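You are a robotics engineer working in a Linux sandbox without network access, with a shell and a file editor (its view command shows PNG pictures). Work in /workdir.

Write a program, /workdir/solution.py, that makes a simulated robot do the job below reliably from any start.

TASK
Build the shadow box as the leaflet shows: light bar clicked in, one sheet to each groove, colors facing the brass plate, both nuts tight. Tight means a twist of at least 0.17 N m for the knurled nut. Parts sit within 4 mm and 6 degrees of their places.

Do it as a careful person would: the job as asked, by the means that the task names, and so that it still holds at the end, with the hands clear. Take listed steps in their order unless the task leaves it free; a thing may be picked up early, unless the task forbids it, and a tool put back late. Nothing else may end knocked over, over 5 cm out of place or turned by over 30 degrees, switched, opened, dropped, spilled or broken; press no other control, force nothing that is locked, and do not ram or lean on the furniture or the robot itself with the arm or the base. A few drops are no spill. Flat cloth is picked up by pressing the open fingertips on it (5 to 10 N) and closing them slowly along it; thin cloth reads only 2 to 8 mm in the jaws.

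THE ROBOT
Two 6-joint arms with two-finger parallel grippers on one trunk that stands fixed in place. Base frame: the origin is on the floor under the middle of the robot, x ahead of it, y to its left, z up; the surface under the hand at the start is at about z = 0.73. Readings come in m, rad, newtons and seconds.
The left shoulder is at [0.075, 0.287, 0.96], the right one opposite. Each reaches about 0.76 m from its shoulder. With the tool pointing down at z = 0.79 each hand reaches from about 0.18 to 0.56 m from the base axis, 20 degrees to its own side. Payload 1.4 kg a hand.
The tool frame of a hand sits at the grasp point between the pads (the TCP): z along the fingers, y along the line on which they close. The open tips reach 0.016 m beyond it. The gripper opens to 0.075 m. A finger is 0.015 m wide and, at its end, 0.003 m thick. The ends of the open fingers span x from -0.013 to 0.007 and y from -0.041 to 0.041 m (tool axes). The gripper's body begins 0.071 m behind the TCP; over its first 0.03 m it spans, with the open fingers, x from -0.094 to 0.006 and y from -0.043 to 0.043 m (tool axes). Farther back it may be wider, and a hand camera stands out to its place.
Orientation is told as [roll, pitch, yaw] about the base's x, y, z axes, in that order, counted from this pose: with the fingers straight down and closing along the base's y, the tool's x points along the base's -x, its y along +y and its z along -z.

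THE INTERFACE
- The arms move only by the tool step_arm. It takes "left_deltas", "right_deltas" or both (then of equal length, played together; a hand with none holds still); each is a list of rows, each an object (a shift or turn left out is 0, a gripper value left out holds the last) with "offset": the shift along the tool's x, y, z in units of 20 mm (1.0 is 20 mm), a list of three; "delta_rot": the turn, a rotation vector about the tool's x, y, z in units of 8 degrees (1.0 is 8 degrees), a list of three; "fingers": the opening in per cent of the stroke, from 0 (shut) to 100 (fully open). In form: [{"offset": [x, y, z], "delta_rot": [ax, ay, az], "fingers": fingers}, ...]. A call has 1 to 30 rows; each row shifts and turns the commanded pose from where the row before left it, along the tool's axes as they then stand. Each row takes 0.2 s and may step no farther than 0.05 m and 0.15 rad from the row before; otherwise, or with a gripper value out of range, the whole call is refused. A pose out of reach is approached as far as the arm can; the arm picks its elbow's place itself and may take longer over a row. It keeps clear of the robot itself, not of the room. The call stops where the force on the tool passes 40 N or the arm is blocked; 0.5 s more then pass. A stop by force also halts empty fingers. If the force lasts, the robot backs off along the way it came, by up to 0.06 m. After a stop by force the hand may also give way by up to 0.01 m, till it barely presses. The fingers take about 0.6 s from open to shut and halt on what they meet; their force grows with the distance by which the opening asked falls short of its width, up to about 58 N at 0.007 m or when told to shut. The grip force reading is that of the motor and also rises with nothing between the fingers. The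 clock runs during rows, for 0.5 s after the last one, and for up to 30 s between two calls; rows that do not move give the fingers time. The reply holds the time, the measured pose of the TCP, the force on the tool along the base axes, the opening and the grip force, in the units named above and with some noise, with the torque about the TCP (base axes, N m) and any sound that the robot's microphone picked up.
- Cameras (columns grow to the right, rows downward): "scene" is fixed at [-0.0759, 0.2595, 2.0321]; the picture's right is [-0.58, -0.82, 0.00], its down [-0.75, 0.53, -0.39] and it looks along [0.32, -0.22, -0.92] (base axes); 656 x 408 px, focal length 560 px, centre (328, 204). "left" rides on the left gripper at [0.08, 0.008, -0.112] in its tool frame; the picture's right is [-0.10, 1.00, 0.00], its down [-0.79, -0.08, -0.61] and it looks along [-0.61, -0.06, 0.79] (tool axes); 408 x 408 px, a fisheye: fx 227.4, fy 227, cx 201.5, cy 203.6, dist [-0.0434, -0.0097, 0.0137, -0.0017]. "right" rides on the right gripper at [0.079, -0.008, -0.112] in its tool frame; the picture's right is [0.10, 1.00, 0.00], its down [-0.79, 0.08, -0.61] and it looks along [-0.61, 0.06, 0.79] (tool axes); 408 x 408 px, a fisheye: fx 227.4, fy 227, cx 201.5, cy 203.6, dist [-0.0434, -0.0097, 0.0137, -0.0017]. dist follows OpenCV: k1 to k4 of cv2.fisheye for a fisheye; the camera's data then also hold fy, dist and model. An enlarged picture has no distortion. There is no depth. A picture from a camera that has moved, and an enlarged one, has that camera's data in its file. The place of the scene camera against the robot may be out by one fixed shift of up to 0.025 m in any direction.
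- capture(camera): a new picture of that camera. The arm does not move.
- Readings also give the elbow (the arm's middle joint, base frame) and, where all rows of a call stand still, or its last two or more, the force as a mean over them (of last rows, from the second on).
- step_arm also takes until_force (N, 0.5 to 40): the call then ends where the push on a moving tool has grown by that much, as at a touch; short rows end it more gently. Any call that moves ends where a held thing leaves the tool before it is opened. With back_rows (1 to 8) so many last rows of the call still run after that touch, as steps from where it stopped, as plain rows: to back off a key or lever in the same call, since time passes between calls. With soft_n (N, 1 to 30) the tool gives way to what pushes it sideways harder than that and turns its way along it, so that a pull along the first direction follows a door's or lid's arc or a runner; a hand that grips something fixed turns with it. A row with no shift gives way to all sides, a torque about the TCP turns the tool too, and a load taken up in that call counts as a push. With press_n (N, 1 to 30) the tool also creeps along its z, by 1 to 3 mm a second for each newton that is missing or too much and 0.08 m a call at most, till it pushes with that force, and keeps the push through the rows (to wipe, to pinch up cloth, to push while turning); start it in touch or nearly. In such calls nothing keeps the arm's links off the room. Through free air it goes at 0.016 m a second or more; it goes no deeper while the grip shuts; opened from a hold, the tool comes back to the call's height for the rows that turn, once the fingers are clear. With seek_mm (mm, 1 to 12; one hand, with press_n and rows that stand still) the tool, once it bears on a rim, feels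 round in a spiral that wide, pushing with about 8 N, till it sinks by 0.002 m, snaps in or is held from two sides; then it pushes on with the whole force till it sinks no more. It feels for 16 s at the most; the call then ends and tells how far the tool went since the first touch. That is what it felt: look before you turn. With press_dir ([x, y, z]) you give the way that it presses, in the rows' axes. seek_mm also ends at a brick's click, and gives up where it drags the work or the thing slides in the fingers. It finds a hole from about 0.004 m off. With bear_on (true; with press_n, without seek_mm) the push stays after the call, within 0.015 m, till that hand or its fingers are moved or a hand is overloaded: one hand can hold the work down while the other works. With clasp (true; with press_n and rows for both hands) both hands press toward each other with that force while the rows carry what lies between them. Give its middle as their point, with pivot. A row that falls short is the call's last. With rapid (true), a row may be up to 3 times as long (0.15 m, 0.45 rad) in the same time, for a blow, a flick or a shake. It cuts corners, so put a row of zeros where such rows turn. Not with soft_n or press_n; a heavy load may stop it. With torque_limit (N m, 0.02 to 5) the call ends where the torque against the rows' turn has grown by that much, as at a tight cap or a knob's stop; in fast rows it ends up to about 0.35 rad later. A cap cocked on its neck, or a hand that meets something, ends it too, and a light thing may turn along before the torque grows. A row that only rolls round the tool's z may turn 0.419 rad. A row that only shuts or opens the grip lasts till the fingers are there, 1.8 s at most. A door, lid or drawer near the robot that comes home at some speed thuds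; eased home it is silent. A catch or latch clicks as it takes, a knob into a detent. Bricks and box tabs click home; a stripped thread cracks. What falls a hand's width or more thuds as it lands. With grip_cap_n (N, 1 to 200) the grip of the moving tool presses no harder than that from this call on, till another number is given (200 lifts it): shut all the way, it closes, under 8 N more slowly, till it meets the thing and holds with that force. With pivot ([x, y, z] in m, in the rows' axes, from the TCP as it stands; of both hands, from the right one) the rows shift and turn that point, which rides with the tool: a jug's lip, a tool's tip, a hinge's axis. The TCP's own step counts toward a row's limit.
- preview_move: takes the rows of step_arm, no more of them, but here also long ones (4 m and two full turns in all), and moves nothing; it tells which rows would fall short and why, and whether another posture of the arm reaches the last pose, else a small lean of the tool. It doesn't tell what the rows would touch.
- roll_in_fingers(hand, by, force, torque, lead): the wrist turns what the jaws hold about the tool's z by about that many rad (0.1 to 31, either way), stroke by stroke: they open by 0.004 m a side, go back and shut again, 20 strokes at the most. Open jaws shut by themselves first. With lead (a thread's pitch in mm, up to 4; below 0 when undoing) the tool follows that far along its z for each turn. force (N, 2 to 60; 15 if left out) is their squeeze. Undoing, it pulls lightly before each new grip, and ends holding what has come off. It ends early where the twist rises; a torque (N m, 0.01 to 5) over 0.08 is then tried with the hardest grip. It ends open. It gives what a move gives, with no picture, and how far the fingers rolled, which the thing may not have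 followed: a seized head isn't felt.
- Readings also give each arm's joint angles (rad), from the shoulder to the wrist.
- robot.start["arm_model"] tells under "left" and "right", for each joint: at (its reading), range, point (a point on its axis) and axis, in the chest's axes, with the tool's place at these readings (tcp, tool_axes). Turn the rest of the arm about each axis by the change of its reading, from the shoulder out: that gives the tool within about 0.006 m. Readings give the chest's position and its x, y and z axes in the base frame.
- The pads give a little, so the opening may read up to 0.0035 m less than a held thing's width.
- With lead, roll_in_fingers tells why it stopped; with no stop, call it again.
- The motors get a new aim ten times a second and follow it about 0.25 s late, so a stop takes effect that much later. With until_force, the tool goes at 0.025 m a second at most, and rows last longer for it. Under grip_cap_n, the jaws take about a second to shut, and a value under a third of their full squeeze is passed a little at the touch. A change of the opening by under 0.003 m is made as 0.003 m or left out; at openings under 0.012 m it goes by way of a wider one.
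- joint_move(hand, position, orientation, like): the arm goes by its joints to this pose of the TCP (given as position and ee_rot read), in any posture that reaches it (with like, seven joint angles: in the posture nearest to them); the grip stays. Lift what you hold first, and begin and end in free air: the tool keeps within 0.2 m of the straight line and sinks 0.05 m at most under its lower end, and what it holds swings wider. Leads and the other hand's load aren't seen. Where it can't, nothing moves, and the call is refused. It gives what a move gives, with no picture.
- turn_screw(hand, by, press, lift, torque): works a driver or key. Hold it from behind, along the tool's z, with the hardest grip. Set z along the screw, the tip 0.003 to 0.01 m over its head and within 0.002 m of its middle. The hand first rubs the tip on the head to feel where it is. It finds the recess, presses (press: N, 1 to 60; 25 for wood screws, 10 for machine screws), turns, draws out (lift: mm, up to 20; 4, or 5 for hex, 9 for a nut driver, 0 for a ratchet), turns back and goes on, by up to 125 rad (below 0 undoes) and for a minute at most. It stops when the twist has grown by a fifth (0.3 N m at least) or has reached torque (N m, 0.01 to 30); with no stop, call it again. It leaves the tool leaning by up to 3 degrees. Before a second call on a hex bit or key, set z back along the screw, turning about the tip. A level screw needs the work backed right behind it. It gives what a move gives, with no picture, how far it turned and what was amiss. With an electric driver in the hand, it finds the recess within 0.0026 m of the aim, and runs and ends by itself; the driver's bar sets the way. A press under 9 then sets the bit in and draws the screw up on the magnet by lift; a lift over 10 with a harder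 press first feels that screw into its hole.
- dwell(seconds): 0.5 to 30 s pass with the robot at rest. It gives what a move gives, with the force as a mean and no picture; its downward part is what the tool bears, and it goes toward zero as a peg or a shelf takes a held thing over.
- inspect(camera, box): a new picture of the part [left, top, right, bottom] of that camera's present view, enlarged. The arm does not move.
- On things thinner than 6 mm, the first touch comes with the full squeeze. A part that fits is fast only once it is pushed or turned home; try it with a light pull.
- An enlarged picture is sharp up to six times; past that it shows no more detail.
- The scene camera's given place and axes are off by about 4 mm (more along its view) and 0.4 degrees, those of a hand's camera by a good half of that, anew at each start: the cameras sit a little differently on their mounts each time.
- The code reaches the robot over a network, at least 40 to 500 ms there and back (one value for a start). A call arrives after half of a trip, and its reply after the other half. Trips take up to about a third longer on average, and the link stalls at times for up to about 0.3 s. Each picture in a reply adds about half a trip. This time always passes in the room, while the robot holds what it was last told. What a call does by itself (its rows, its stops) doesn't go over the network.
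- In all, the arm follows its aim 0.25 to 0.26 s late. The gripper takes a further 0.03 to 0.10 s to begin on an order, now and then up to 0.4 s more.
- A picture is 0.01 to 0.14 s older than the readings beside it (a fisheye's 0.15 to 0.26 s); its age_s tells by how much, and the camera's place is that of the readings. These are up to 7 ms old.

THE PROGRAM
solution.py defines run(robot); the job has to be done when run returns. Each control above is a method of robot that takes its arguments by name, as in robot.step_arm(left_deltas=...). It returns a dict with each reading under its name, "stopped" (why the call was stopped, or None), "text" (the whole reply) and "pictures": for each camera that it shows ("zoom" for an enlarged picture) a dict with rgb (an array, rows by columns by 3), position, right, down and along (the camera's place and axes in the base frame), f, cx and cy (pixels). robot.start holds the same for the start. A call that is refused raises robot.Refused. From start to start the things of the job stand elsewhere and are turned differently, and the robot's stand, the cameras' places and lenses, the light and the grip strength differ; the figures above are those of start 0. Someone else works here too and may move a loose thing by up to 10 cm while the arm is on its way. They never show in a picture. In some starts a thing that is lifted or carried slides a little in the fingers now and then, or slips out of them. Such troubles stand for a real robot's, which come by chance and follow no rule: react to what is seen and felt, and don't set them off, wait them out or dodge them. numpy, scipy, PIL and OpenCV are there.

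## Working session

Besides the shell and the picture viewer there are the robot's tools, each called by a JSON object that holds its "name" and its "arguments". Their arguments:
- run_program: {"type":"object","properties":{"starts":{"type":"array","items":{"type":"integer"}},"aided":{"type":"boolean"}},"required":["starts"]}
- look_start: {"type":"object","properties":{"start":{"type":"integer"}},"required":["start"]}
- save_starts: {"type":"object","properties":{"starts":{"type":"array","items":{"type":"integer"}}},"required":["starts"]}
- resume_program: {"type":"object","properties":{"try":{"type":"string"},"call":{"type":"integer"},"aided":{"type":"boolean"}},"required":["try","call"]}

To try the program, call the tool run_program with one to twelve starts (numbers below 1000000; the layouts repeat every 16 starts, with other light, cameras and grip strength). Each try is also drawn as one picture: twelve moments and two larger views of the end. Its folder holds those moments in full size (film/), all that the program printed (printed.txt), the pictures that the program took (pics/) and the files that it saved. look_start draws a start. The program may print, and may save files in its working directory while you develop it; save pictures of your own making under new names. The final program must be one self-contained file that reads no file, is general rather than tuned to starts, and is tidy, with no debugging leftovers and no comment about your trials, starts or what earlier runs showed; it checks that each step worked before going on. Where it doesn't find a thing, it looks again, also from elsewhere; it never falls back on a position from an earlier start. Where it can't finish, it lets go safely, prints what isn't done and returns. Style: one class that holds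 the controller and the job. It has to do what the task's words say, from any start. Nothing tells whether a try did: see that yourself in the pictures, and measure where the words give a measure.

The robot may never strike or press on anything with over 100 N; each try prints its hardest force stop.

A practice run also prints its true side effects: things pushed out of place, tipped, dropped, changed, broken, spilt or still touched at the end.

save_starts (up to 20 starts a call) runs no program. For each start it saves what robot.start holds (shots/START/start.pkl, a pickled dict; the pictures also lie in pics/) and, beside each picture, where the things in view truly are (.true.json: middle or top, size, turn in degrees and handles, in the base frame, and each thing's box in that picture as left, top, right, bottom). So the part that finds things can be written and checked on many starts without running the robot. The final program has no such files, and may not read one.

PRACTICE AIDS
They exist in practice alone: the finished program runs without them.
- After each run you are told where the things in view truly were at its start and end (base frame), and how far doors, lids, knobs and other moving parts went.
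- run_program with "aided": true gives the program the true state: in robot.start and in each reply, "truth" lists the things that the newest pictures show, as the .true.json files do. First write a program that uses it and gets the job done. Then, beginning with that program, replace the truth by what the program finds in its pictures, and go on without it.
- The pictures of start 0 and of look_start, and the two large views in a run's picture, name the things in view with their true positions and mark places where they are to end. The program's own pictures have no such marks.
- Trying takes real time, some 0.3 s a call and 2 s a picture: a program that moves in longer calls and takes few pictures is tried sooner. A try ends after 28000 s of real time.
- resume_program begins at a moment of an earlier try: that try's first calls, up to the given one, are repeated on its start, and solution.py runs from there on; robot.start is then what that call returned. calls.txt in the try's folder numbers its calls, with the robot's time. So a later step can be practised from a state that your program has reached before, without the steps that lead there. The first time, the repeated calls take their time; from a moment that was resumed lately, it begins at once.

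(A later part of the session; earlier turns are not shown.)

```bash
cd /workdir && cat src/d_filter.py
```

```text
# ---------------------------------------------------------------- the job

# An arm's errors: joint zeros, sag per N m, its base, its camera's mount, and what is left.
ZERO, SAG, BASE, MOUNT, REST = (slice(6 * k, 6 * k + 6) for k in range(5))
REST_SPREAD = np.repeat([0.7 * MM, 0.2 * DEG], 3)
ARM_SPREAD = np.r_[np.array([1, 1, 1, 2.5, 2.5, 2.5]) * DEG,
                   np.array([0.01, 0.1, 0.15, 0.6, 0.6, 0.01]) * DEG,
                   np.repeat([5 * MM, 0.6 * DEG], 3),
                   np.repeat([2 * MM, 0.25 * DEG], 3),
                   REST_SPREAD]
ARM_STRAY = ARM_SPREAD * np.repeat([0.1, 0.1, 0.1, 0, 2], 6)
# What makes an arm lag its aim, in the order of lag_terms.
OFFSET, WEIGHT = slice(6, 12), slice(14, 15)
LAG_SPREAD = np.r_[np.full(6, 0.3), np.repeat([1.5 * MM, 0.25 * DEG], 3), 0.04, 0.04, 0.5]
LAG_DRIFT = np.r_[np.full(6, 0.02), np.repeat([0.5 * MM, 0.1 * DEG], 3), 0.005, 0.005, 0.02]
# The shares of a shape's edges that a picture has to show: to follow it, and to find it anew.
FOUND, LIKELY, SURE, CLEAR = 0.48, 0.56, 0.7, 0.75
# A nut's pitch, the twist that makes it tight, what the joints add to that, and the push on it.
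PITCH, TIGHT, WRIST_FRICTION, BEARING = 1 * MM, 0.17, 0.16, 10
AIM_SCATTER = np.repeat([0.5 * MM, 0.13 * DEG], 3)


def spread(x=0.05, y=0.05, z=0.05, roll=0.02, pitch=0.02, yaw=0.02):
    """Standard deviations of a pose, from millimetres and degrees."""
    return np.array([x * MM, y * MM, z * MM, roll * DEG, pitch * DEG, yaw * DEG])


class Setback(Exception):
    """A step has not worked; lost names the parts that may not be where they are thought to be."""

    def __init__(self, message, *lost):
        super().__init__(message)
        self.lost = lost


class ShadowBoxJob:
    def __init__(self, robot):
        self.robot = robot
        self.rng = np.random.default_rng(0)
        self.parts = {}
        self.furniture = list(FURNITURE)
        self.slid, self.clicked = dict.fromkeys(HANDS, 0.0), False
        self.arms = {hand: SimpleNamespace(index=30 * k, errors=np.zeros(30), joints=None)
                     for k, hand in enumerate(HANDS)}
        self.covariance = np.diag(np.tile(ARM_SPREAD, 2) ** 2)
        self.note(robot.start)
        self.lenses = {hand: robot.start["pictures"][hand] for hand in HANDS}
        for hand, arm in self.arms.items():
            arm.mount = inverse(arm.read) @ self.given_camera(self.lenses[hand])
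            self.stand(arm)
            arm.lag, arm.trust = np.r_[np.ones(6), np.zeros(9)], np.diag(LAG_SPREAD ** 2)
        self.list_parts()

    # ------------------------------------------------------------ the model of the scene

    def list_parts(self):
        """Enters all parts, with the place where the search for each is to begin."""
        self.put("plinth", spot(0.38, 0, TABLE), spread(), form=PLINTH)
        for hand, form, racks in zip(HANDS, (PAPER_TRAY, WOOD_TRAY), (PAPER_RACKS, WOOD_RACKS)):
            beside = spot(0.39, 0.3 * HANDS[hand], TABLE, -np.pi / 2)
            self.put(TRAYS[hand], beside, spread(), form=form)
            for name, rack in zip(RACKED[hand], racks):
                pose = spot(*np.array(rack) * MM, TRAY_FLOOR)
                self.put(name, pose, spread(2, 0.5, 0.2, 2.5, 0.1, 0.5), TRAYS[hand], SHEET)
                self.parts[name].berths.append((pose, TRAYS[hand]))
        for hand, rack in zip(HANDS, SIDE_RACKS):
            self.put(hand + " side", spot(*np.array(rack) * MM, TRAY_FLOOR),
                     spread(1, 3, 0.2, 0.2, 1.5, 1), "paper tray", SIDE)
        for name, form in LOOSE.items():
            self.put(name, spot(z=TRAY_FLOOR), spread(), "wood tray", form)
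        self.missing, self.strayed, self.toppled = {*BASES, *LOOSE}, set(), set()

    def note(self, reply):
        """Takes in the readings; the farther an arm has gone, the less its last sight holds."""
        self.reply = reply
        self.clicked |= "heard: snap" in reply["text"]
        for hand, arm in self.arms.items():
            angles = Rotation.from_euler("xyz", reply[hand + "_ee_rot"]).as_matrix()
            arm.read = frame(reply[hand + "_position"], angles @ DOWN)
            arm.gap = reply[hand + "_finger_gap"]
            arm.force = np.array(reply[hand + "_force"])
            joints = solve(hand, arm.read)
            if arm.joints is not None:
                self.fade(arm, np.exp(-0.01 - np.linalg.norm(joints - arm.joints) / 0.8))
            arm.joints = joints

    def fade(self, arm, kept):
        rest = np.arange(30)[REST] + arm.index
        arm.errors[REST] *= kept
        self.covariance[rest] *= kept
        self.covariance[:, rest] *= kept
        self.covariance[rest, rest] += REST_SPREAD ** 2 * (1 - kept ** 2)

    @staticmethod
    def given_camera(picture):
        axes = np.array([picture["right"], picture["down"], picture["along"]]).T
        return frame(picture["position"], Rotation.from_matrix(axes).as_matrix())

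    def put(self, name, pose, doubt, parent=None, form=None):
        """Enters a part anew, at a pose in its parent's frame: a part, a hand or the room."""
        if name not in self.parts:
            self.parts[name] = SimpleNamespace(index=len(self.covariance), form=form, origin=None,
                                               berths=[])
            self.covariance = np.pad(self.covariance, (0, 6))
        part = self.parts[name]
        part.pose, part.parent = pose, parent
        own = np.arange(6) + part.index
        self.covariance[own] = self.covariance[:, own] = 0
        self.loosen(name, doubt)

    def loosen(self, name, doubt):
        """Adds doubt to a part's pose, in its own axes set level or, if held, in the tool's."""
        part, up = self.parts[name], self.where(name)[2, :3]
        level = spin(unit(np.cross(Z, up)) * np.arccos(up[2].clip(-1, 1)))
        modes = adjoint(inverse(part.pose) if part.parent in HANDS else level) * doubt
        own = slice(part.index, part.index + 6)
        self.covariance[own, own] += modes @ modes.T

    def true_tool(self, hand, joints):
        """Where the tool truly is at these readings, and how that follows from the errors."""
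        arm, base = self.arms[hand], frame(shoulder(hand))
        torques = gravity_torques(*chain(hand, joints))
        points, axes, tool = chain(hand, joints + arm.errors[ZERO] + arm.errors[SAG] * torques)
        tool = base @ nudge(arm.errors[BASE]) @ inverse(base) @ tool @ nudge(arm.errors[REST])
        slopes = np.zeros((6, len(self.covariance)))
        own = slopes[:, arm.index:arm.index + 30]
        own[:, ZERO] = np.c_[np.cross(points, axes), axes].T
        own[:, SAG] = own[:, ZERO] * torques
        own[:, BASE], own[:, REST] = adjoint(base), adjoint(tool)
        return tool, slopes

    def locate(self, name):
        """Pose of a part or a tool in the room, with its slopes along the filter's state."""
        if name is None:
            return np.eye(4), np.zeros((6, len(self.covariance)))
        if name in self.arms:
            return self.true_tool(name, self.arms[name].joints)
        part = self.parts[name]
        pose, slopes = self.locate(part.parent)
        pose = pose @ part.pose
        slopes[:, part.index:part.index + 6] = adjoint(pose)
        return pose, slopes

    def where(self, name):
        return self.locate(name)[0]

    def camera(self, hand):
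        arm = self.arms[hand]
        pose, slopes = self.locate(hand)
        pose = pose @ arm.mount @ nudge(arm.errors[MOUNT])
        slopes[:, arm.index:arm.index + 30][:, MOUNT] = adjoint(pose)
        return pose, slopes

    def state(self):
        return ({hand: arm.errors.copy() for hand, arm in self.arms.items()},
                {name: part.pose for name, part in self.parts.items()})

    def set_state(self, state, change):
        for hand, arm in self.arms.items():
            arm.errors = state[0][hand] + change[arm.index:arm.index + 30]
        for name, part in self.parts.items():
            part.pose = state[1][name] @ nudge(change[part.index:part.index + 6])

    # ------------------------------------------------------------ seeing

    def photo(self, hand, points=None, margin=8):
        """A picture from a hand, enlarged about these points if any are given."""
        if points is None:
            picture = self.robot.capture(camera=hand)["pictures"][hand]
        else:
            lens = self.lenses[hand]
            pixels = project(lens, carry(inverse(self.camera(hand)[0]), points))
            size = np.array(lens["rgb"].shape[1::-1])
            pixels = pixels.clip(0.08 * size, 0.92 * size)
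            middle = (pixels.min(0) + pixels.max(0)) / 2
            half = np.maximum(np.ptp(pixels, axis=0) / 2 + margin, 30)
            box = np.clip([middle - half, middle + half], 0.04 * size, 0.96 * size).astype(int)
            picture = self.robot.inspect(camera=hand, box=box.ravel().tolist())["pictures"]["zoom"]
        return self.develop(hand, picture)

    def develop(self, hand, picture):
        smooth = cv2.GaussianBlur(picture["rgb"].astype(np.float32), (0, 0), 0.6)
        grain = np.median(np.linalg.norm(smooth[:, 1:] - smooth[:, :-1], axis=2))
        return dict(picture, hand=hand, smooth=smooth, grain=0.5 * grain + 0.3)

    def in_sight(self, points, eye, gone=None):
        """Which points no part and no hand hides."""
        seen = np.ones(len(points), bool)
        for name, form in self.things().items():
            if name != gone:
                back = inverse(self.where(name))
                seen[seen] = ~screened(form, carry(back, points[seen]), carry(back, eye))
        return seen

    def colours_at(self, picture, name, spots):
        """The colours of those spots on a part that a picture shows."""
        camera, points = self.camera(picture["hand"])[0], carry(self.where(name), spots)
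        pixels = project(picture, carry(inverse(camera), points))
        shown = self.in_sight(points, camera[:3, 3]) & in_picture(picture, pixels)
        return pick(picture["smooth"], pixels[None])[0, shown]

    def marks_on(self, picture, names):
        """Points along the parts' edges, and how surely the picture should show each."""
        camera = self.camera(picture["hand"])[0]
        found = []
        for number, name in enumerate(names):
            pose, edges = self.where(name), self.things()[name].edges
            to_camera = inverse(camera) @ pose
            rays = unit(inverse(to_camera)[:3, 3] - edges[:, :3])
            facing = np.c_[(edges[:, 6:9] * rays).sum(1), (edges[:, 9:12] * rays).sum(1)]
            outline = facing.prod(1) < 0
            shown = outline | (facing.min(1) > 0) & (edges[:, 12] == 0)
            ends = project(picture, carry(to_camera, edges[:, :6].reshape(-1, 2, 3)))
            lengths = np.linalg.norm(ends[:, 1] - ends[:, 0], axis=1)
            counts = np.round(np.minimum(lengths / 5, 150) + 0.15).astype(int) * shown
            which = np.repeat(np.arange(len(edges)), counts)
            rank = np.arange(len(which)) - (np.cumsum(counts) - counts)[which]
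            share = (rank + 0.5) / counts[which]
            edges, course = edges[which], edges[which, 3:6] - edges[which, :3]
            own = edges[:, :3] + share[:, None] * course
            found.append(np.c_[carry(pose, own), own, unit(course), edges[:, 6:9] + edges[:, 9:12],
                               edges[:, 13] * outline[which], np.full(len(own), number)])
        table = np.vstack(found)
        ahead = carry(inverse(camera), table[:, :3])
        table = table[in_picture(picture, project(picture, ahead)) & (ahead[:, 2] > 0.01)]
        table = table[self.in_sight(table[:, :3], camera[:3, 3])]
        return SimpleNamespace(own=table[:, 3:6], course=table[:, 6:9], outward=table[:, 9:12],
                               tone=table[:, 12], part=table[:, 13].astype(int), names=names,
                               due=1 - 0.65 * screened(TRUNK, table[:, :3], camera[:3, 3]))

    def lay(self, picture, marks):
        """Lays the marks over the picture; slopes tells how the state shifts them crosswise."""
        camera, camera_slopes = self.camera(picture["hand"])
        count = len(marks.own)
        marks.pixels, marks.normals = np.zeros((2, count, 2))
        marks.tones, marks.scales = np.zeros((2, count))
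        marks.slopes = np.zeros((count, len(self.covariance)))
        for number, name in enumerate(marks.names):
            mine = marks.part == number
            pose, slopes = self.locate(name)
            points = carry(pose, marks.own[mine])
            pixels = project(picture, carry(inverse(camera), points))
            flow = np.stack([project(picture, carry(inverse(camera), points + 1e-5 * axis)) - pixels
                             for axis in np.eye(3)], axis=2) / 1e-5
            normals = unit(np.einsum("nij,nj->ni", flow, marks.course[mine] @ pose[:3, :3].T))
            normals = normals[:, ::-1] * (-1, 1)
            pull = np.einsum("ni,nij->nj", normals, flow)
            outward = (pull * (marks.outward[mine] @ pose[:3, :3].T)).sum(1)
            marks.pixels[mine], marks.normals[mine] = pixels, normals
            marks.tones[mine] = marks.tone[mine] * np.sign(outward)
            marks.scales[mine] = np.linalg.norm(pull, axis=1)
            marks.slopes[mine] = np.c_[pull, np.cross(points, pull)] @ (slopes - camera_slopes)

    def shows_face(self, hand, name):
        """Tells if a part is a sheet that has strayed and that a camera sees from a broad side."""
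        eye = carry(inverse(self.where(name)), self.camera(hand)[0][:3, 3])
        return name in self.strayed & SHEETS.keys() and abs(unit(eye)[1]) > 0.35

    def match(self, picture, names):
        """Fits the named parts to a picture and returns the fit, without taking it over."""
        start, change = self.state(), np.zeros(len(self.covariance))
        values, vectors = np.linalg.eigh(self.covariance)
        root = vectors * np.sqrt(values.clip(0))
        fit = SimpleNamespace(start=start, change=change, covariance=self.covariance, quality=0.0,
                              first=0.0, likeness=0.0, evidence=-np.inf)
        marks = self.marks_on(picture, names)
        if len(marks.own) < 30:
            return fit
        self.lay(picture, marks)
        modes = marks.slopes @ root
        reach = int(min(3 * np.sqrt((modes ** 2).sum(1).max()) + 4, 90))
        _, sizes, ways = np.linalg.svd(modes, full_matrices=False)
        ways = ways[sizes > 0.5 * np.sqrt(len(modes))][:8]
        white = np.zeros(len(root))
        if len(ways):
            few = slice(None, None, len(modes) // 500 + 1)
            strength = edge_profiles(picture, marks, reach)[0]
            if len(names) == 1 and self.shows_face(picture["hand"], names[0]):
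                strength *= sheet_borders(picture, marks, reach, SHEETS[names[0]])
            white = likeliest_shift(strength[few], modes[few] @ ways.T, self.rng) @ ways
        for number, slack in enumerate((3.0, 2.0, 1.5, 1.0, 1.0)):
            self.set_state(start, root @ white)
            if number in (0, 2):
                marks = self.marks_on(picture, names)
            if len(marks.own) < 30:
                self.set_state(start, change)
                return fit
            self.lay(picture, marks)
            noise = np.hypot(0.35, 0.12 * MM * marks.scales)
            profiles = edge_profiles(picture, marks, 7)
            offsets, strength = nearest_edges(*profiles, 3 * slack * noise[:, None])
            modes, step = marks.slopes @ root, np.zeros(len(root))
            for _ in range(3):
                misses = (offsets - modes @ step) / (slack * noise)
                weights = strength / (1 + misses ** 2 / 2) ** 2 / (2.5 * noise) ** 2
                information = np.eye(len(root)) + modes.T @ (modes * weights[:, None])
                step = np.linalg.solve(information, modes.T @ (weights * offsets) - white)
            white = white + step
        misses = (offsets - modes @ step) / noise
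        marks.hits = np.minimum(2 * strength, 1) * np.exp(-misses ** 2 / 4.5)
        fit.change, fit.covariance = root @ white, root @ np.linalg.solve(information, root.T)
        fit.first = shown_share(marks, marks.part == 0, 2, 4)
        fit.quality = min(shown_share(marks, marks.part >= 0), fit.first,
                          shown_share(marks, marks.part > 0, 10, 10) + 0.1)
        fit.likeness = min(fit.quality, all_round(marks))
        form = self.things()[names[0]]
        if names[0] in self.strayed and form.colour == WALNUT:
            wood = likeness(self.colours_at(picture, names[0], form.skin), WALNUT)
            fit.likeness = min(fit.likeness, 0.4 + wood.sum() / (len(wood) + 1))
        fit.evidence = (marks.hits - 0.4 * marks.due).sum()
        self.set_state(start, change)
        return fit

    def adopt(self, fit):
        self.set_state(fit.start, fit.change)
        self.covariance = (fit.covariance + fit.covariance.T) / 2

    def match_astray(self, picture, names, strays=(), pose=None):
        """Like match, but for an arm and parts that are farther off, or from another pose."""
        state, covariance = self.state(), self.covariance.copy()
        own = np.arange(30) + self.arms[picture["hand"]].index
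        self.covariance[own, own] += ARM_STRAY ** 2
        for name, doubt in strays:
            self.loosen(name, doubt)
        if pose is not None:
            self.parts[names[0]].pose = pose
        fit = self.match(picture, names)
        self.set_state(state, 0 * fit.change)
        self.covariance = covariance
        return fit

    def see(self, picture, *names, strays=()):
        """Updates the model if the parts are in a picture; strays tell how they may be off.

        A load may also have swung in the fingers, and the bar may be a lamp off, as they repeat.
        """
        def or_better(*guess):
            fit = self.match_astray(picture, names, *guess)
            return fit if fit.quality > best.quality + 0.05 else best

        best, part = self.match(picture, names), self.parts.get(names[0])
        for stray in [[]] + [[stray] for stray in strays]:
            if best.quality < CLEAR:
                best = or_better(stray)
        for swing, way in product((7, 14, 21, 28), both(DEG)):
            if strays and part.parent in HANDS and best.first < SURE:
                best = or_better(strays[:1], swivel(TIP, Y * swing * way) @ part.pose)
        for hop in both(LAMP_PITCH):
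            if names[0] == "light bar":
                best = or_better([], part.pose @ spot(hop))
        if best.quality >= FOUND:
            self.adopt(best)
        return best.quality >= FOUND

    def outline(self, name, margin=0.0):
        corners = carry(self.where(name), self.parts[name].form.corners)
        return np.vstack(corners + margin * COMPASS[:, None])

    def look(self, hand, *names, about=None, strays=()):
        """Takes an enlarged picture of parts and tells if they were found in it."""
        picture = self.photo(hand, self.outline(names[0], 0.015) if about is None else about)
        return self.see(picture, *names, strays=strays)

    def sight_fingers(self, hand):
        """The fingertips show how the camera sits on its mount."""
        self.grip(hand, 0.03)
        tips = carry(self.where(hand), [(0, -0.025, 0.016), (0, 0.025, -0.02)])
        self.look(hand, hand, about=tips)
```

```bash
cd /workdir && cat src/a_math.py | head -80; cat dev/build.sh; cat dev/t_berth.py; cat tmp/s.sh tmp/seg.sh; ls
```

```text
"""Builds the shadow box with two arms and their hand cameras.

The arms' readings are several degrees off, so the program keeps a model of the scene: the
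shape of every part, where it stands and how each arm errs. A Kalman filter fits that model
to the edges in each picture, and every move is aimed through it.
"""
from contextlib import suppress
from functools import lru_cache, partial
from itertools import chain as linked, product, repeat
from types import SimpleNamespace

import cv2
import numpy as np
from scipy.optimize import linear_sum_assignment
from scipy.sparse.csgraph import dijkstra
from scipy.spatial import ConvexHull
from scipy.spatial.distance import cdist
from scipy.spatial.transform import Rotation

MM = 0.001
DEG = np.pi / 180
X, Y, Z = np.eye(3)
COMPASS = np.array([X, Y, -X, -Y])


# ---------------------------------------------------------------- rigid motions

def turn(vector):
    return cv2.Rodrigues(np.asarray(vector, float))[0]


def frame(position=(0, 0, 0), rotation=None):
    pose = np.eye(4)
    pose[:3, 3] = position
    if rotation is not None:
        pose[:3, :3] = rotation
    return pose


def spot(x=0.0, y=0.0, z=0.0, yaw=0.0):
    return frame((x, y, z), turn(Z * yaw))


def spin(vector):
    return frame(rotation=turn(vector))


def inverse(pose):
    return frame(-pose[:3, :3].T @ pose[:3, 3], pose[:3, :3].T)


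def carry(pose, points):
    return np.asarray(points) @ pose[:3, :3].T + pose[:3, 3]


def nudge(twist):
    return frame(twist[:3], turn(twist[3:]))


def twist_of(pose):
    return np.r_[pose[:3, 3], Rotation.from_matrix(pose[:3, :3]).as_rotvec()]


def adjoint(pose):
    """Maps a small motion in a frame's own axes to the same motion about the base origin."""
    rotation, matrix = pose[:3, :3], np.zeros((6, 6))
    matrix[:3, :3] = matrix[3:, 3:] = rotation
    matrix[:3, 3:] = np.cross(pose[:3, 3], rotation.T).T
    return matrix


def between(first, second, share):
    step = twist_of(inverse(first) @ second)
    return first @ nudge(step * share)


def lifted(pose, height):
    return spot(z=height) @ pose


#!/bin/bash
# usage: dev/build.sh 'python line or file' [run_startN call] -> solution.py
cd /workdir; cat src/[a-y]_*.py | sed 's/evidence=-np.inf)/evidence=-np.inf, count=0, surprise=0.0)/; s/^\( *\)\(fit.evidence = .*\)/\1\2; fit.count, fit.surprise, fit.marks = len(misses), np.linalg.norm(white), marks/' | cat - dev/dbg.py dev/devjob.py > solution.py
if [ -f "$1" ]; then cat "$1" >> solution.py; else echo "$1" >> solution.py; fi
if [ -n "$2" ]; then python3 -c "
import base64,zlib,glob
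f=glob.glob('runs/$2/ck_$3.pkl')[0]
print('CK=%r'%base64.b64encode(zlib.compress(open(f,'rb').read())).decode())" >> solution.py; fi
python3 -m py_compile solution.py && echo built

Plain = Dev
class Dev(Plain):
    dropin = {}; probing = False
    def __init__(self, robot, ck=None):
        super().__init__(robot, ck)
        p = [t['centre'] for t in robot.start.get('truth', []) if 'plinth' in t['name']][0]
        if min(np.hypot(p[0] - x, p[1] - y) for x, y in ((.424, -.09), (.451, -.071))) > .004:
            r = np.random.default_rng(int(abs(p[1]) * 1e4))
            a, b = r.choice(list(SHEETS), 2, replace=False)
            self.dropin = {str(a): 98, str(b): 75, 'lid': 12}; self.probing = True
            DROPS['right side'] = [0, int(r.integers(2, 5))]; say('forced', self.dropin, DROPS)
    def sink(self, hand, name, place, height):
        r = super().sink(hand, name, place, height)
        if r and abs(self.dropin.get(name, -9) * MM - height) < 1e-6:
            del self.dropin[name]; self.grip(hand, self.arms[hand].gap + .006); self.robot.dwell(seconds=1); say('   DROPPED', name)
            self.attach(name, None, spread()); self.glide(hand, lifted(self.where(hand), .03 * (name == 'lid') + .002)); self.grip(hand, 0)
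            raise Setback('dropped', name)
        return r
    def fit_sheet(self, name):
        super().fit_sheet(name)
        names = list(SHEETS); k = names.index(name)
        if not self.probing or k % 2: return
        out = {}
        for view in [(50, -0.03), (20, 0.05), (90, 0.11), (0, 0.05)]:
            hand = self.nearer_hand('plinth')
            with suppress(Setback): self.hover(hand, self.where(name)[:3, 3], *view)
            for n in names[k:k + 2]:
                p = self.parts[n]; keep = p.pose, p.parent, self.covariance.copy()
                self.put(n, spot(0, (3 - names.index(n)) * 14 * MM, 26 * MM), spread(5, 0.5, 0.2, 2.5, 0.1, 0.5), 'plinth')
                f = self.match(self.photo(hand, self.outline(n, 0.03)), [n, *self.woodwork('plinth', n, 'lid')])
                out.setdefault(n, []).append('%.2f' % f.quality)
                p.pose, p.parent, self.covariance = keep
        say(' probe', hand, out); self.park_both()
STOP = 14
#!/bin/bash
# s.sh RUN [pattern]: summary of a batch
for d in $(ls -dv /workdir/runs/$1_start*); do echo "--${d##*start}: $(grep '^==' $d/log.txt | grep -v recovery | tail -1 | cut -c4-) $(tail -1 $d/log.txt | cut -c1-12)"; grep -E "${2:-^!!|FAIL|NONE|step_arm: [^h]|thud|\?\?}" $d/log.txt | sed 's/  */ /g; s/; the commanded pose is now the measured one//; s/\[ /[/g' | cut -c1-${W:-130} | uniq | head -${N:-8}; done
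#!/bin/bash
# seg.sh RUN_START from-regex to-regex filter-regex [width]
sed -n "/$2/,/$3/p" /workdir/runs/${1/_/_start}/log.txt | grep -E "$4" | sed 's/  */ /g; s/\[ /[/g; s/ \]/]/g; s/; the commanded pose is now the measured one//; s/ 0.00\/0//g; s/\b0\.\([0-9]\)/.\1/g' | cut -c1-${5:-150}
__pycache__
dev
pics
runs
shots
solution.py
src
start0
tmp
```

```bash
cd /workdir && cat dev/devjob.py | head -150; tmp/seg.sh 072_137 'DROP' 'Not done' '.' 170 | head -120
```

```text
import pickle, time, traceback, base64, zlib, re
LOG = open('log.txt', 'w'); REC = open('rec.pkl', 'wb')
def say(*a): print(*a, file=LOG, flush=True)
class Counted:
    fuse = None
    def __init__(self, robot, n=0): self.r = robot; self.n = n; self.start = robot.start; self.Refused = robot.Refused; self.t = 0; self.truth = []; self.known = {}; self.watch(robot.start)
    def watch(self, r):
        if not r.get('truth'): return
        self.truth = r['truth']; T = {}
        for t in r['truth']: T.setdefault(t['name'], []).append(np.r_[np.array(t['centre']) / MM, t.get('yaw', 0), t.get('tilt', 0)])
        for n, ps in T.items():
            old = self.known.setdefault(n, [])
            for p in ps:
                if not any(np.linalg.norm((p - q)[:3]) < 6 and abs(p - q)[4] < 4 for q in old[-40:] if len(ps) > 1 or 'nut' in n or 'side' in n or q is old[-1]):
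                    if old: say('   truth#%d %s %s' % (self.n, n, np.round(p).astype(int)))
                    old.append(p)
    def __getattr__(self, name):
        f = getattr(self.r, name)
        def call(**k):
            self.n += 1
            key = self.fuse and self.fuse[0] + '_deltas'
            if name == 'step_arm' and key in k and 'offset' in k[key][0]:
                rows = k[key]
                if self.fuse[1] < len(rows):
                    i, w = self.fuse[1:]; self.fuse = None; rows = rows[:i + 3][:28]; rows[min(i, len(rows) - 1)]['fingers'] = w
                    r = f(**{key: rows + [{}, {}]}); self.n += 1; r = f(**{key: [{'fingers': 0}]}); self.t = r['t']; say('   #%d DROPPED' % self.n)
                    return dict(r, text='out of reach')
                self.fuse[1] -= len(rows)
            r = f(**k); self.t = r.get('t', self.t)
            extra = [l for l in r['text'].split('\n') if l.strip() and not re.match(r'(t:|left_|right_|chest|left joints|right joints|picture|camera|head pan|stops so far)', l)]
            if name not in ('inspect', 'capture') and extra: say('   #%d %s: %s' % (self.n, name, ' | '.join(extra)[:600]))
            self.watch(r)
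            return r
        return call
class Dev(ShadowBoxJob):
    clicked = False; missing = set(); done = 0; aims = None; tag = 'start'; shots = 0
    def __init__(self, robot, ck=None):
        if ck is None: super().__init__(Counted(robot)); return
        d = pickle.loads(zlib.decompress(base64.b64decode(ck)))
        self.robot = Counted(robot, d.pop('calls')); self.__dict__.update(d); self.shots = 0
        for n, p in self.parts.items(): p.form = form_of(n); p.origin = getattr(p, 'origin', None)
        if isinstance(self.furniture, dict): self.furniture = FURNITURE + [box + (*self.middle[:2], 0) for box in LEAFLET]
        for p in self.parts.values(): p.berths = getattr(p, 'berths', [p.rack] if hasattr(p, 'rack') else [])
        for a in self.arms.values(): a.push = getattr(a, 'push', 0 * Z); a.anchor = getattr(a, 'anchor', a.read[:3, 3])
        self.note(robot.start) if 'left_position' in robot.start else None
    def check(self, tag):
        d = {k: v for k, v in self.__dict__.items() if k not in ('robot', 'parts', 'reply', 'lenses')}
        d['parts'] = {n: SimpleNamespace(**{**vars(p), 'form': None}) for n, p in self.parts.items()}
        d['lenses'] = {n: dict(l, rgb=np.zeros(l['rgb'].shape[:2], bool)) for n, l in self.lenses.items()}
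        d['calls'] = self.robot.n
        pickle.dump(d, open('ck_%d.pkl' % self.robot.n, 'wb')); say('== %s: checkpoint %d t=%.0f cpu=%.0f' % (tag, self.robot.n, self.robot.t, time.process_time()))
    def steps(self):
        def wrapped(title, step):
            def f():
                self.tag = title.split(' the ')[-1]; self.aims = None
                try: step()
                except Setback as e: say('!! %s: %s @%s' % (self.tag, e, '>'.join(l.name for l in traceback.extract_tb(e.__traceback__)[1:]))); self.peek(); raise
                self.done += 1; self.peek(False); self.check(title)
            return f
        return [(t, wrapped(t, s)) for t, s in super().steps()][self.done:STOP]
    def take_over(self, hand, name, *a):
        super().take_over(hand, name, *a)
        if DROPS.get(name): k = DROPS[name].pop(0); self.robot.fuse = k and [hand, k, (self.arms[hand].gap + .006) / .075 * 100]
    def peek(self, tell=True):
        if PEEK:
            self.robot.capture(camera='scene'); T = true_poses(self.robot.truth); out = []
            for n in self.things().keys() - HANDS.keys():
                ps = T.get(n) or T.get(n.split()[-1])
                if ps:
                    d = min((p - self.where(n) for p in ps), key=lambda d: np.linalg.norm(d[:3, 3]))[:3, 3] / MM
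                    if np.linalg.norm(d) > 14: out.append('%s %s' % (n, np.round(d)))
            if out and tell: say('   ?? model off:', *out)
    def recover(self, lost):
        self.check('before recovery %s' % (lost,)); self.aims = None
        try: super().recover(lost)
        except Setback as e: say('!! recovery: %s' % e); raise
    def develop(self, hand, picture):
        self.shots += 1
        pickle.dump(dict(number=self.shots - 1, cam=hand, pic=dict(picture, rgb=cv2.imencode('.png', picture['rgb'])[1]), tag=self.tag, r={k: v for k, v in self.reply.items() if k not in ('pictures', 'text', 'truth')}, truth=self.robot.truth, call=self.robot.n, state=self.snapshot()), REC); REC.flush()
        return dict(super().develop(hand, picture), number=self.shots - 1)
    def match(self, picture, names):
        f = super().match(picture, names); f.number = picture['number']; f.names = names; self.tried.append(f)
        pickle.dump(dict(fit=picture['number'], names=names, q=f.quality, px=f.marks.pixels if f.count else None, hits=f.marks.hits if f.count else None), REC)
        return f
    tried = []
    def pick_out(self, hand, name, *a):
        Dev.tried = []; Dev.bests = []; r = super().pick_out(hand, name, *a); p = r.start[1][name] @ nudge(r.change[self.parts[name].index:][:6]) if r else np.eye(4)
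        say(' pick[%d] %s %s %s' % (r.number if r else -1, hand, name, 'at %s %.0f' % (np.round(p[:3, 3] / MM), heading(p) / DEG) if r and r.likeness > LIKELY else 'NONE'), *['%.2f' % f.likeness for f in self.bests], 'ev %.0f' % r.evidence if r else ''); return r
    def in_berth(self, hand, name, last): Dev.tried = []; r = super().in_berth(hand, name, last); say(' pick berth %s %s %s' % (hand, name, r), *['[%d] q%.2f first %.2f n%d' % (f.number, f.quality, f.first, f.count) for f in self.tried]); return r
    bests = []
    def either_way(self, *a): f = super().either_way(*a); self.bests.append(f); return f
    def find_front(self, hand, name):
        super().find_front(hand, name); say(' front[%d] %s %s' % (self.shots - 1, name, heading(self.where(name)) // DEG), *['%.0f/%.2f' % (f.evidence, f.likeness) for f in self.tried[-2:]])
    def see(self, picture, *names, **k):
        h = picture['hand']; before = {n: inverse(self.where(h)) @ self.where(n) for n in names[:2]}; Dev.tried = []
        r = super().see(picture, *names, **k); f = max(self.tried, key=lambda f: f.quality)
        say(' see[%d] %s q%s n%d s%.1f%s' % (picture['number'], h, '/'.join('%.2f' % f.quality for f in self.tried), f.count, f.surprise, '' if r else ' FAIL'),
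            '; '.join('%s %s' % (n, show(inverse(before[n]) @ inverse(self.where(h)) @ self.where(n))) for n in before), ' '.join('%.2f/%d' % (f.marks.hits[f.marks.part == k].sum() / max(1, (f.marks.part == k).sum()), (f.marks.part == k).sum()) for k in range(len(names))) if f.count and len(names) > 1 else '')
        if self.aims and r: say('      rel', show(inverse(self.where('plinth') @ self.aims[1]) @ self.where(self.aims[0])))
        return r
    def bring(self, hand, name, place, *a): self.aims = name, place; super().bring(hand, name, place, *a)
    def off_place(self, name, place): say('   off', name, show(inverse(self.where('plinth') @ place) @ self.where(name))); return super().off_place(name, place)
    def sort_sheets(self, hand):
        super().sort_sheets(hand); say(' sorted', [(n, round(self.parts[n].pose[1, 3] / MM)) for n in RACKED[hand]])
    def stroke(self, hand, name, yaws, *a):
        r = super().stroke(hand, name, yaws, *a); say(' stroke', name, round((yaws[0] - yaws[-1]) / DEG), 'turned %.0f' % (r[0] / DEG), r[1], 'h %.1f' % (self.parts[name].pose[2, 3] / MM - 152), [(t['centre'][2], t['yaw']) for t in self.robot.truth if 'nut' in t['name'] or 'lid' in t['name']]); return r
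    def watch(self, hand, *a):
        r = super().watch(hand, *a); say(' watch', hand, r, round(heading(self.where(hand) @ frame(rotation=DOWN)) / DEG)); return r
    def grip(self, hand, gap, **k):
        g = super().grip(hand, gap, **k); say(' grip %s %.1f -> %.1f (%.0f N)' % (hand, gap / MM, g / MM, self.reply[hand + '_grip_force'])); return g
    def play(self, hand, path, *a, **k):
        try: super().play(hand, path, *a, **k)
        finally:
            arm = self.arms[hand]
            say(' move#%d %s rows %d at %s lag %s F %s Tz %.2f gap %.1f' % (self.robot.n, hand, len(path), np.round(self.where(hand)[:3, 3] / MM).astype(int), np.round(self.err(hand, self.true_tool(hand, arm.wish)[0]), 1), arm.force, self.reply[hand + '_torque'][2], arm.gap / MM))
    def snapshot(self):
        return dict(mount={h: a.mount for h, a in self.arms.items()}, cov=self.covariance.astype(np.float32), errors={h: a.errors.copy() for h, a in self.arms.items()},
            parts={n: (p.index, p.pose.copy(), p.parent) for n, p in self.parts.items()}, furniture=self.furniture, missing=set(self.missing))
    def err(self, hand, pose):
        a = self.where(hand); return np.r_[(a[:3, 3] - pose[:3, 3]) / MM, twist_of(a @ inverse(pose))[3:] / DEG]
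def P(p, yaw=0, tilt=0, lean=0): return frame(p, pointing(yaw * DEG, tilt * DEG, lean * DEG))
CK = None; STOP = None; DROPS = {}; PEEK = True
def body(j): j.run()
def run(robot):
    j = Dev(robot, CK)
    try: body(j)
    except Exception: tb = traceback.format_exc().split('\n'); say('!! ERROR', ' '.join([l.split()[-1] for l in tb if 'File' in l] + tb[-2:])); print(tb[-2]); j.check('fail')
    REC.flush(); say('end t=%.0f' % j.robot.t)
 #349 DROPPED
 move#349 right rows 9 at [288 18 928] lag [0. 0. 0. 0. 0. 0.] F [.1 -.3 -1.] Tz -.02 gap .0
!! right side: the right arm has stopped: out of reach @fit_side>take_to>take>rise>glide>play>play
 truth#350 grooved side [375 23 759 1 109]
 ?? model off: squirrel [-129. -1. 0.] right side [87. 28. -73.] moon [56. -1. 0.] fir [119. -1. 0.] cat [57. -1. 0.] front pane [-54. 8. 0.] rabbit [-129. -0. 0.] back b
== before recovery (): checkpoint 350 t=589 cpu=151
 move#351 left rows 1 at [209 442 1021] lag [.2 -0. .1 -.1 -.1 -.1] F [1.1 0. 0.] Tz .01 gap 26.6
 move#352 right rows 1 at [288 18 928] lag [-0. -0. .1 0. -0. 0.] F [-1.5 -.3 -.8] Tz -.02 gap .0
 move#353 right rows 7 at [289 18 963] lag [.9 .8 4.5 .8 -.6 -.1] F [-2.5 -2.1 -1.9] Tz .00 gap .0
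 move#354 right rows 7 at [290 -36 962] lag [1.4 -1.3 2.4 -.4 -.4 .2] F [1.8 3. 1.] Tz -.03 gap .0
 grip right .0 -> .0 (37 N)
 pick berth right right side False [169] q0.15 first .15 n456
 pick[180] right right side at [278. -77. 758.] -137 .19 .07 .24 .24 .27 .26 .18 .28 .14 .57 .24 .17 .35 .35 .42 .28 .17 .15 .21 .34 .39 .16 .39 .17 .46 .15 .15 .26 .17 .
 move#413 right rows 22 at [210 -441 1017] lag [-.1 -.7 -2.9 .8 .6 -.1] F [1.8 -.9 .6] Tz .02 gap .0
 grip right 75.0 -> 74.9 (0 N)
 move#415 right rows 23 at [273 -142 848] lag [1.5 -0. 2.4 -.1 -.3 -0.] F [1.5 -1. .5] Tz .00 gap 74.9
 watch right True 91
 front[226] right side 78.0 34/.62 7/.46
 move#417 right rows 23 at [208 -439 1019] lag [-2. .5 -.5 .3 -0. -0.] F [-.3 .2 -1.5] Tz .02 gap 74.9
!! right side: the fingers do not get round the right side @fit_side>take_to>take>set_right>take_up
 ?? model off: squirrel [-129. -0. 0.] right side [97. 101. -21.] moon [56. -1. 0.] fir [119. -0. 0.] cat [57. -0. 0.] front pane [-53. 8. 0.] rabbit [-129. -0. 0.] back 
== before recovery ('right side',): checkpoint 418 t=642 cpu=175
 move#419 left rows 1 at [210 441 1022] lag [.4 -.2 0. -.1 -.1 .1] F [.2 0. -1.] Tz .01 gap 26.6
 move#420 right rows 1 at [208 -440 1020] lag [.2 .1 0. -0. -0. .1] F [.8 -.1 -.5] Tz .01 gap 74.9
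 move#421 right rows 20 at [278 -108 998] lag [-.3 .8 -2.1 -.2 .3 0.] F [-.7 -1.2 -.6] Tz -.02 gap 74.9
 grip right .0 -> .0 (43 N)
 pick berth right right side False
 pick[241] right right side at [157. -217. 743.] -101 .20 .07 .27 .12 .27 .31 .29 .21 .65 .19 .14 .30 .25 .68 .32 .14 .40 .21 .46 .23 .07 .25 .25 .49 .12 .16 .12 .21 .48 
 move#478 right rows 20 at [212 -442 1019] lag [2.1 -2.4 -.6 -.3 0. 0.] F [.7 -.8 .4] Tz -.01 gap .0
 grip right 75.0 -> 75.0 (0 N)
 move#480 right rows 23 at [241 -268 965] lag [-1.1 1.6 .1 .3 .1 -0.] F [1.5 -.1 .4] Tz -.03 gap 75.0
 watch right True 119
 front[282] right side -141.0 37/.64 38/.64
 move#482 right rows 23 at [209 -441 1021] lag [-.6 -1. 1.3 -.4 -.1 -.1] F [-.8 1. -2.1] Tz .01 gap 75.0
!! right side: the fingers do not get round the right side @fit_side>take_to>take>set_right>take_up
 ?? model off: squirrel [-129. -0. 0.] right side [84. 244. -12.] moon [56. -1. 0.] fir [119. -1. 0.] cat [57. -0. 0.] front pane [-54. 8. 0.] rabbit [-129. -0. 0.] back 
== before recovery ('right side',): checkpoint 483 t=697 cpu=200
 move#484 left rows 1 at [210 442 1022] lag [-.1 .1 -0. 0. 0. 0.] F [-1.1 -.4 -.2] Tz .04 gap 26.6
 move#485 right rows 1 at [210 -441 1022] lag [.4 .4 0. -0. -0. .2] F [-.7 .3 -.1] Tz .02 gap 75.0
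 move#486 right rows 19 at [291 -251 1001] lag [.4 .2 .8 .1 -.3 .2] F [-2.7 -.5 -1.5] Tz -.02 gap 75.0
 grip right .0 -> .0 (44 N)
 pick berth right right side False
 pick[297] right right side at [156. -354. 744.] -110 .68 .30 .21 .29 .20 .28 .25 .29 .33 .22 .15 .08 .16 .72 .16 .17 .07 .23 .28 .11 .27 .34 .15 .61 .25 .04 .06 .25 .45 
 move#543 right rows 19 at [209 -440 1019] lag [-1.1 0. -.7 .1 -0. -.1] F [1. -1.2 1.8] Tz .01 gap .0
 grip right 75.0 -> 74.6 (0 N)
 move#545 right rows 22 at [258 -309 966] lag [2. 2.2 -.2 .5 -.1 .1] F [1.2 -1.1 .9] Tz .03 gap 74.6
 watch right True -121
 front[338] right side -76.0 62/.70 42/.68
 move#547 right rows 22 at [209 -440 1021] lag [-.7 .4 .9 -.3 .3 -.1] F [-.6 .6 -1.1] Tz -.01 gap 74.6
 grip right 30.0 -> 30.1 (0 N)
 move#549 right rows 20 at [216 -437 775] lag [-1.4 .1 1.5 -.1 .4 .3] F [-1.4 .6 1.] Tz .02 gap 30.1
 see[339] right q0.65/.69/.85 n86 s1.3 right side [4.5 8. .5] [.35 .74 .64] 
 move#551 right rows 8 at [214 -420 764] lag [-.4 .9 4.6 .5 .4 -.1] F [.5 -.9 2.6] Tz .04 gap 30.1
 see[340] right q0.83 n68 s0.4 right side [0. .3 .1] [-.1 -.05 -.01] 
 truth#553 shadow box lid [222 -280 753 -91 0]
 move#553 right rows 8 at [205 -404 756] lag [-2.6 1.9 10.2 1.3 1.7 -.2] F [.5 -1.9 4.3] Tz .01 gap 29.9
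 truth#554 shadow box lid [223 -270 753 -92 0]
 grip right .0 -> .0 (43 N)
 grip right 30.0 -> 29.8 (0 N)
!! right side: the fingers have missed the right side @fit_side>take_to>take>set_right>take_up>take_hold
 ?? model off: squirrel [-129. -1. 0.] right side [216. 378. -9.] moon [56. -1. 0.] fir [119. -1. 0.] cat [57. -0. 0.] front pane [-55. 9. 0.] lid [-5. 23. 0.] rabbit [-1
== before recovery ('right side',): checkpoint 556 t=771 cpu=225
 move#557 left rows 1 at [210 443 1023] lag [.2 0. 0. -.1 -.2 0.] F [1.1 -.9 -1.5] Tz .01 gap 26.6
 move#558 right rows 1 at [205 -401 756] lag [.1 .1 .5 .1 0. -.1] F [-1.6 -.1 1.3] Tz -.04 gap 30.1
 move#559 right rows 6 at [206 -402 773] lag [1.3 -1.1 -3. -.3 -.3 -.1] F [1.9 -.3 -1.3] Tz -.03 gap 30.1
 move#560 right rows 17 at [250 -386 999] lag [.2 -1.5 -.9 .6 0. -0.] F [1. -1. .8] Tz -.02 gap 30.1
 grip right .0 -> .0 (43 N)
 pick berth right right side False
 pick[350] right right side at [288. -344. 746.] 33 .48 .39 .36 .38 .26 .07 .27 .16 .63 .27 .02 .21 .24 .43 .15 .04 .19 .20 .41 .06 .03 .27 .20 .48 .18 .14 .22 .22 .49 .1
 move#617 right rows 20 at [209 -439 1020] lag [-1.3 .7 .5 -.3 -.2 .1] F [-.4 1.8 -1.4] Tz .02 gap .0
 grip right 75.0 -> 74.9 (0 N)
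 move#619 right rows 22 at [244 -320 899] lag [0. .6 1. .2 -.3 .2] F [.9 -1.3 1.] Tz .02 gap 74.9
 watch right True -122
 front[396] right side 129.0 35/.52 43/.49
 move#621 right rows 22 at [209 -440 1021] lag [-.8 -.3 1.1 -.5 .3 .1] F [-1.3 1.3 -1.] Tz -.02 gap 74.9
!! right side: the fingers do not get round the right side @fit_side>take_to>take>set_right>take_up
 ?? model off: squirrel [-129. -0. 0.] right side [218. 385. -10.] moon [56. -1. 0.] fir [119. -0. 0.] cat [57. -0. 0.] front pane [-54. 10. -0.] lid [-5. 24. 0.] rabbit 
 grip left 38.6 -> 38.6 (0 N)
 grip right 86.9 -> 74.9 (0 N)
end t=832
```

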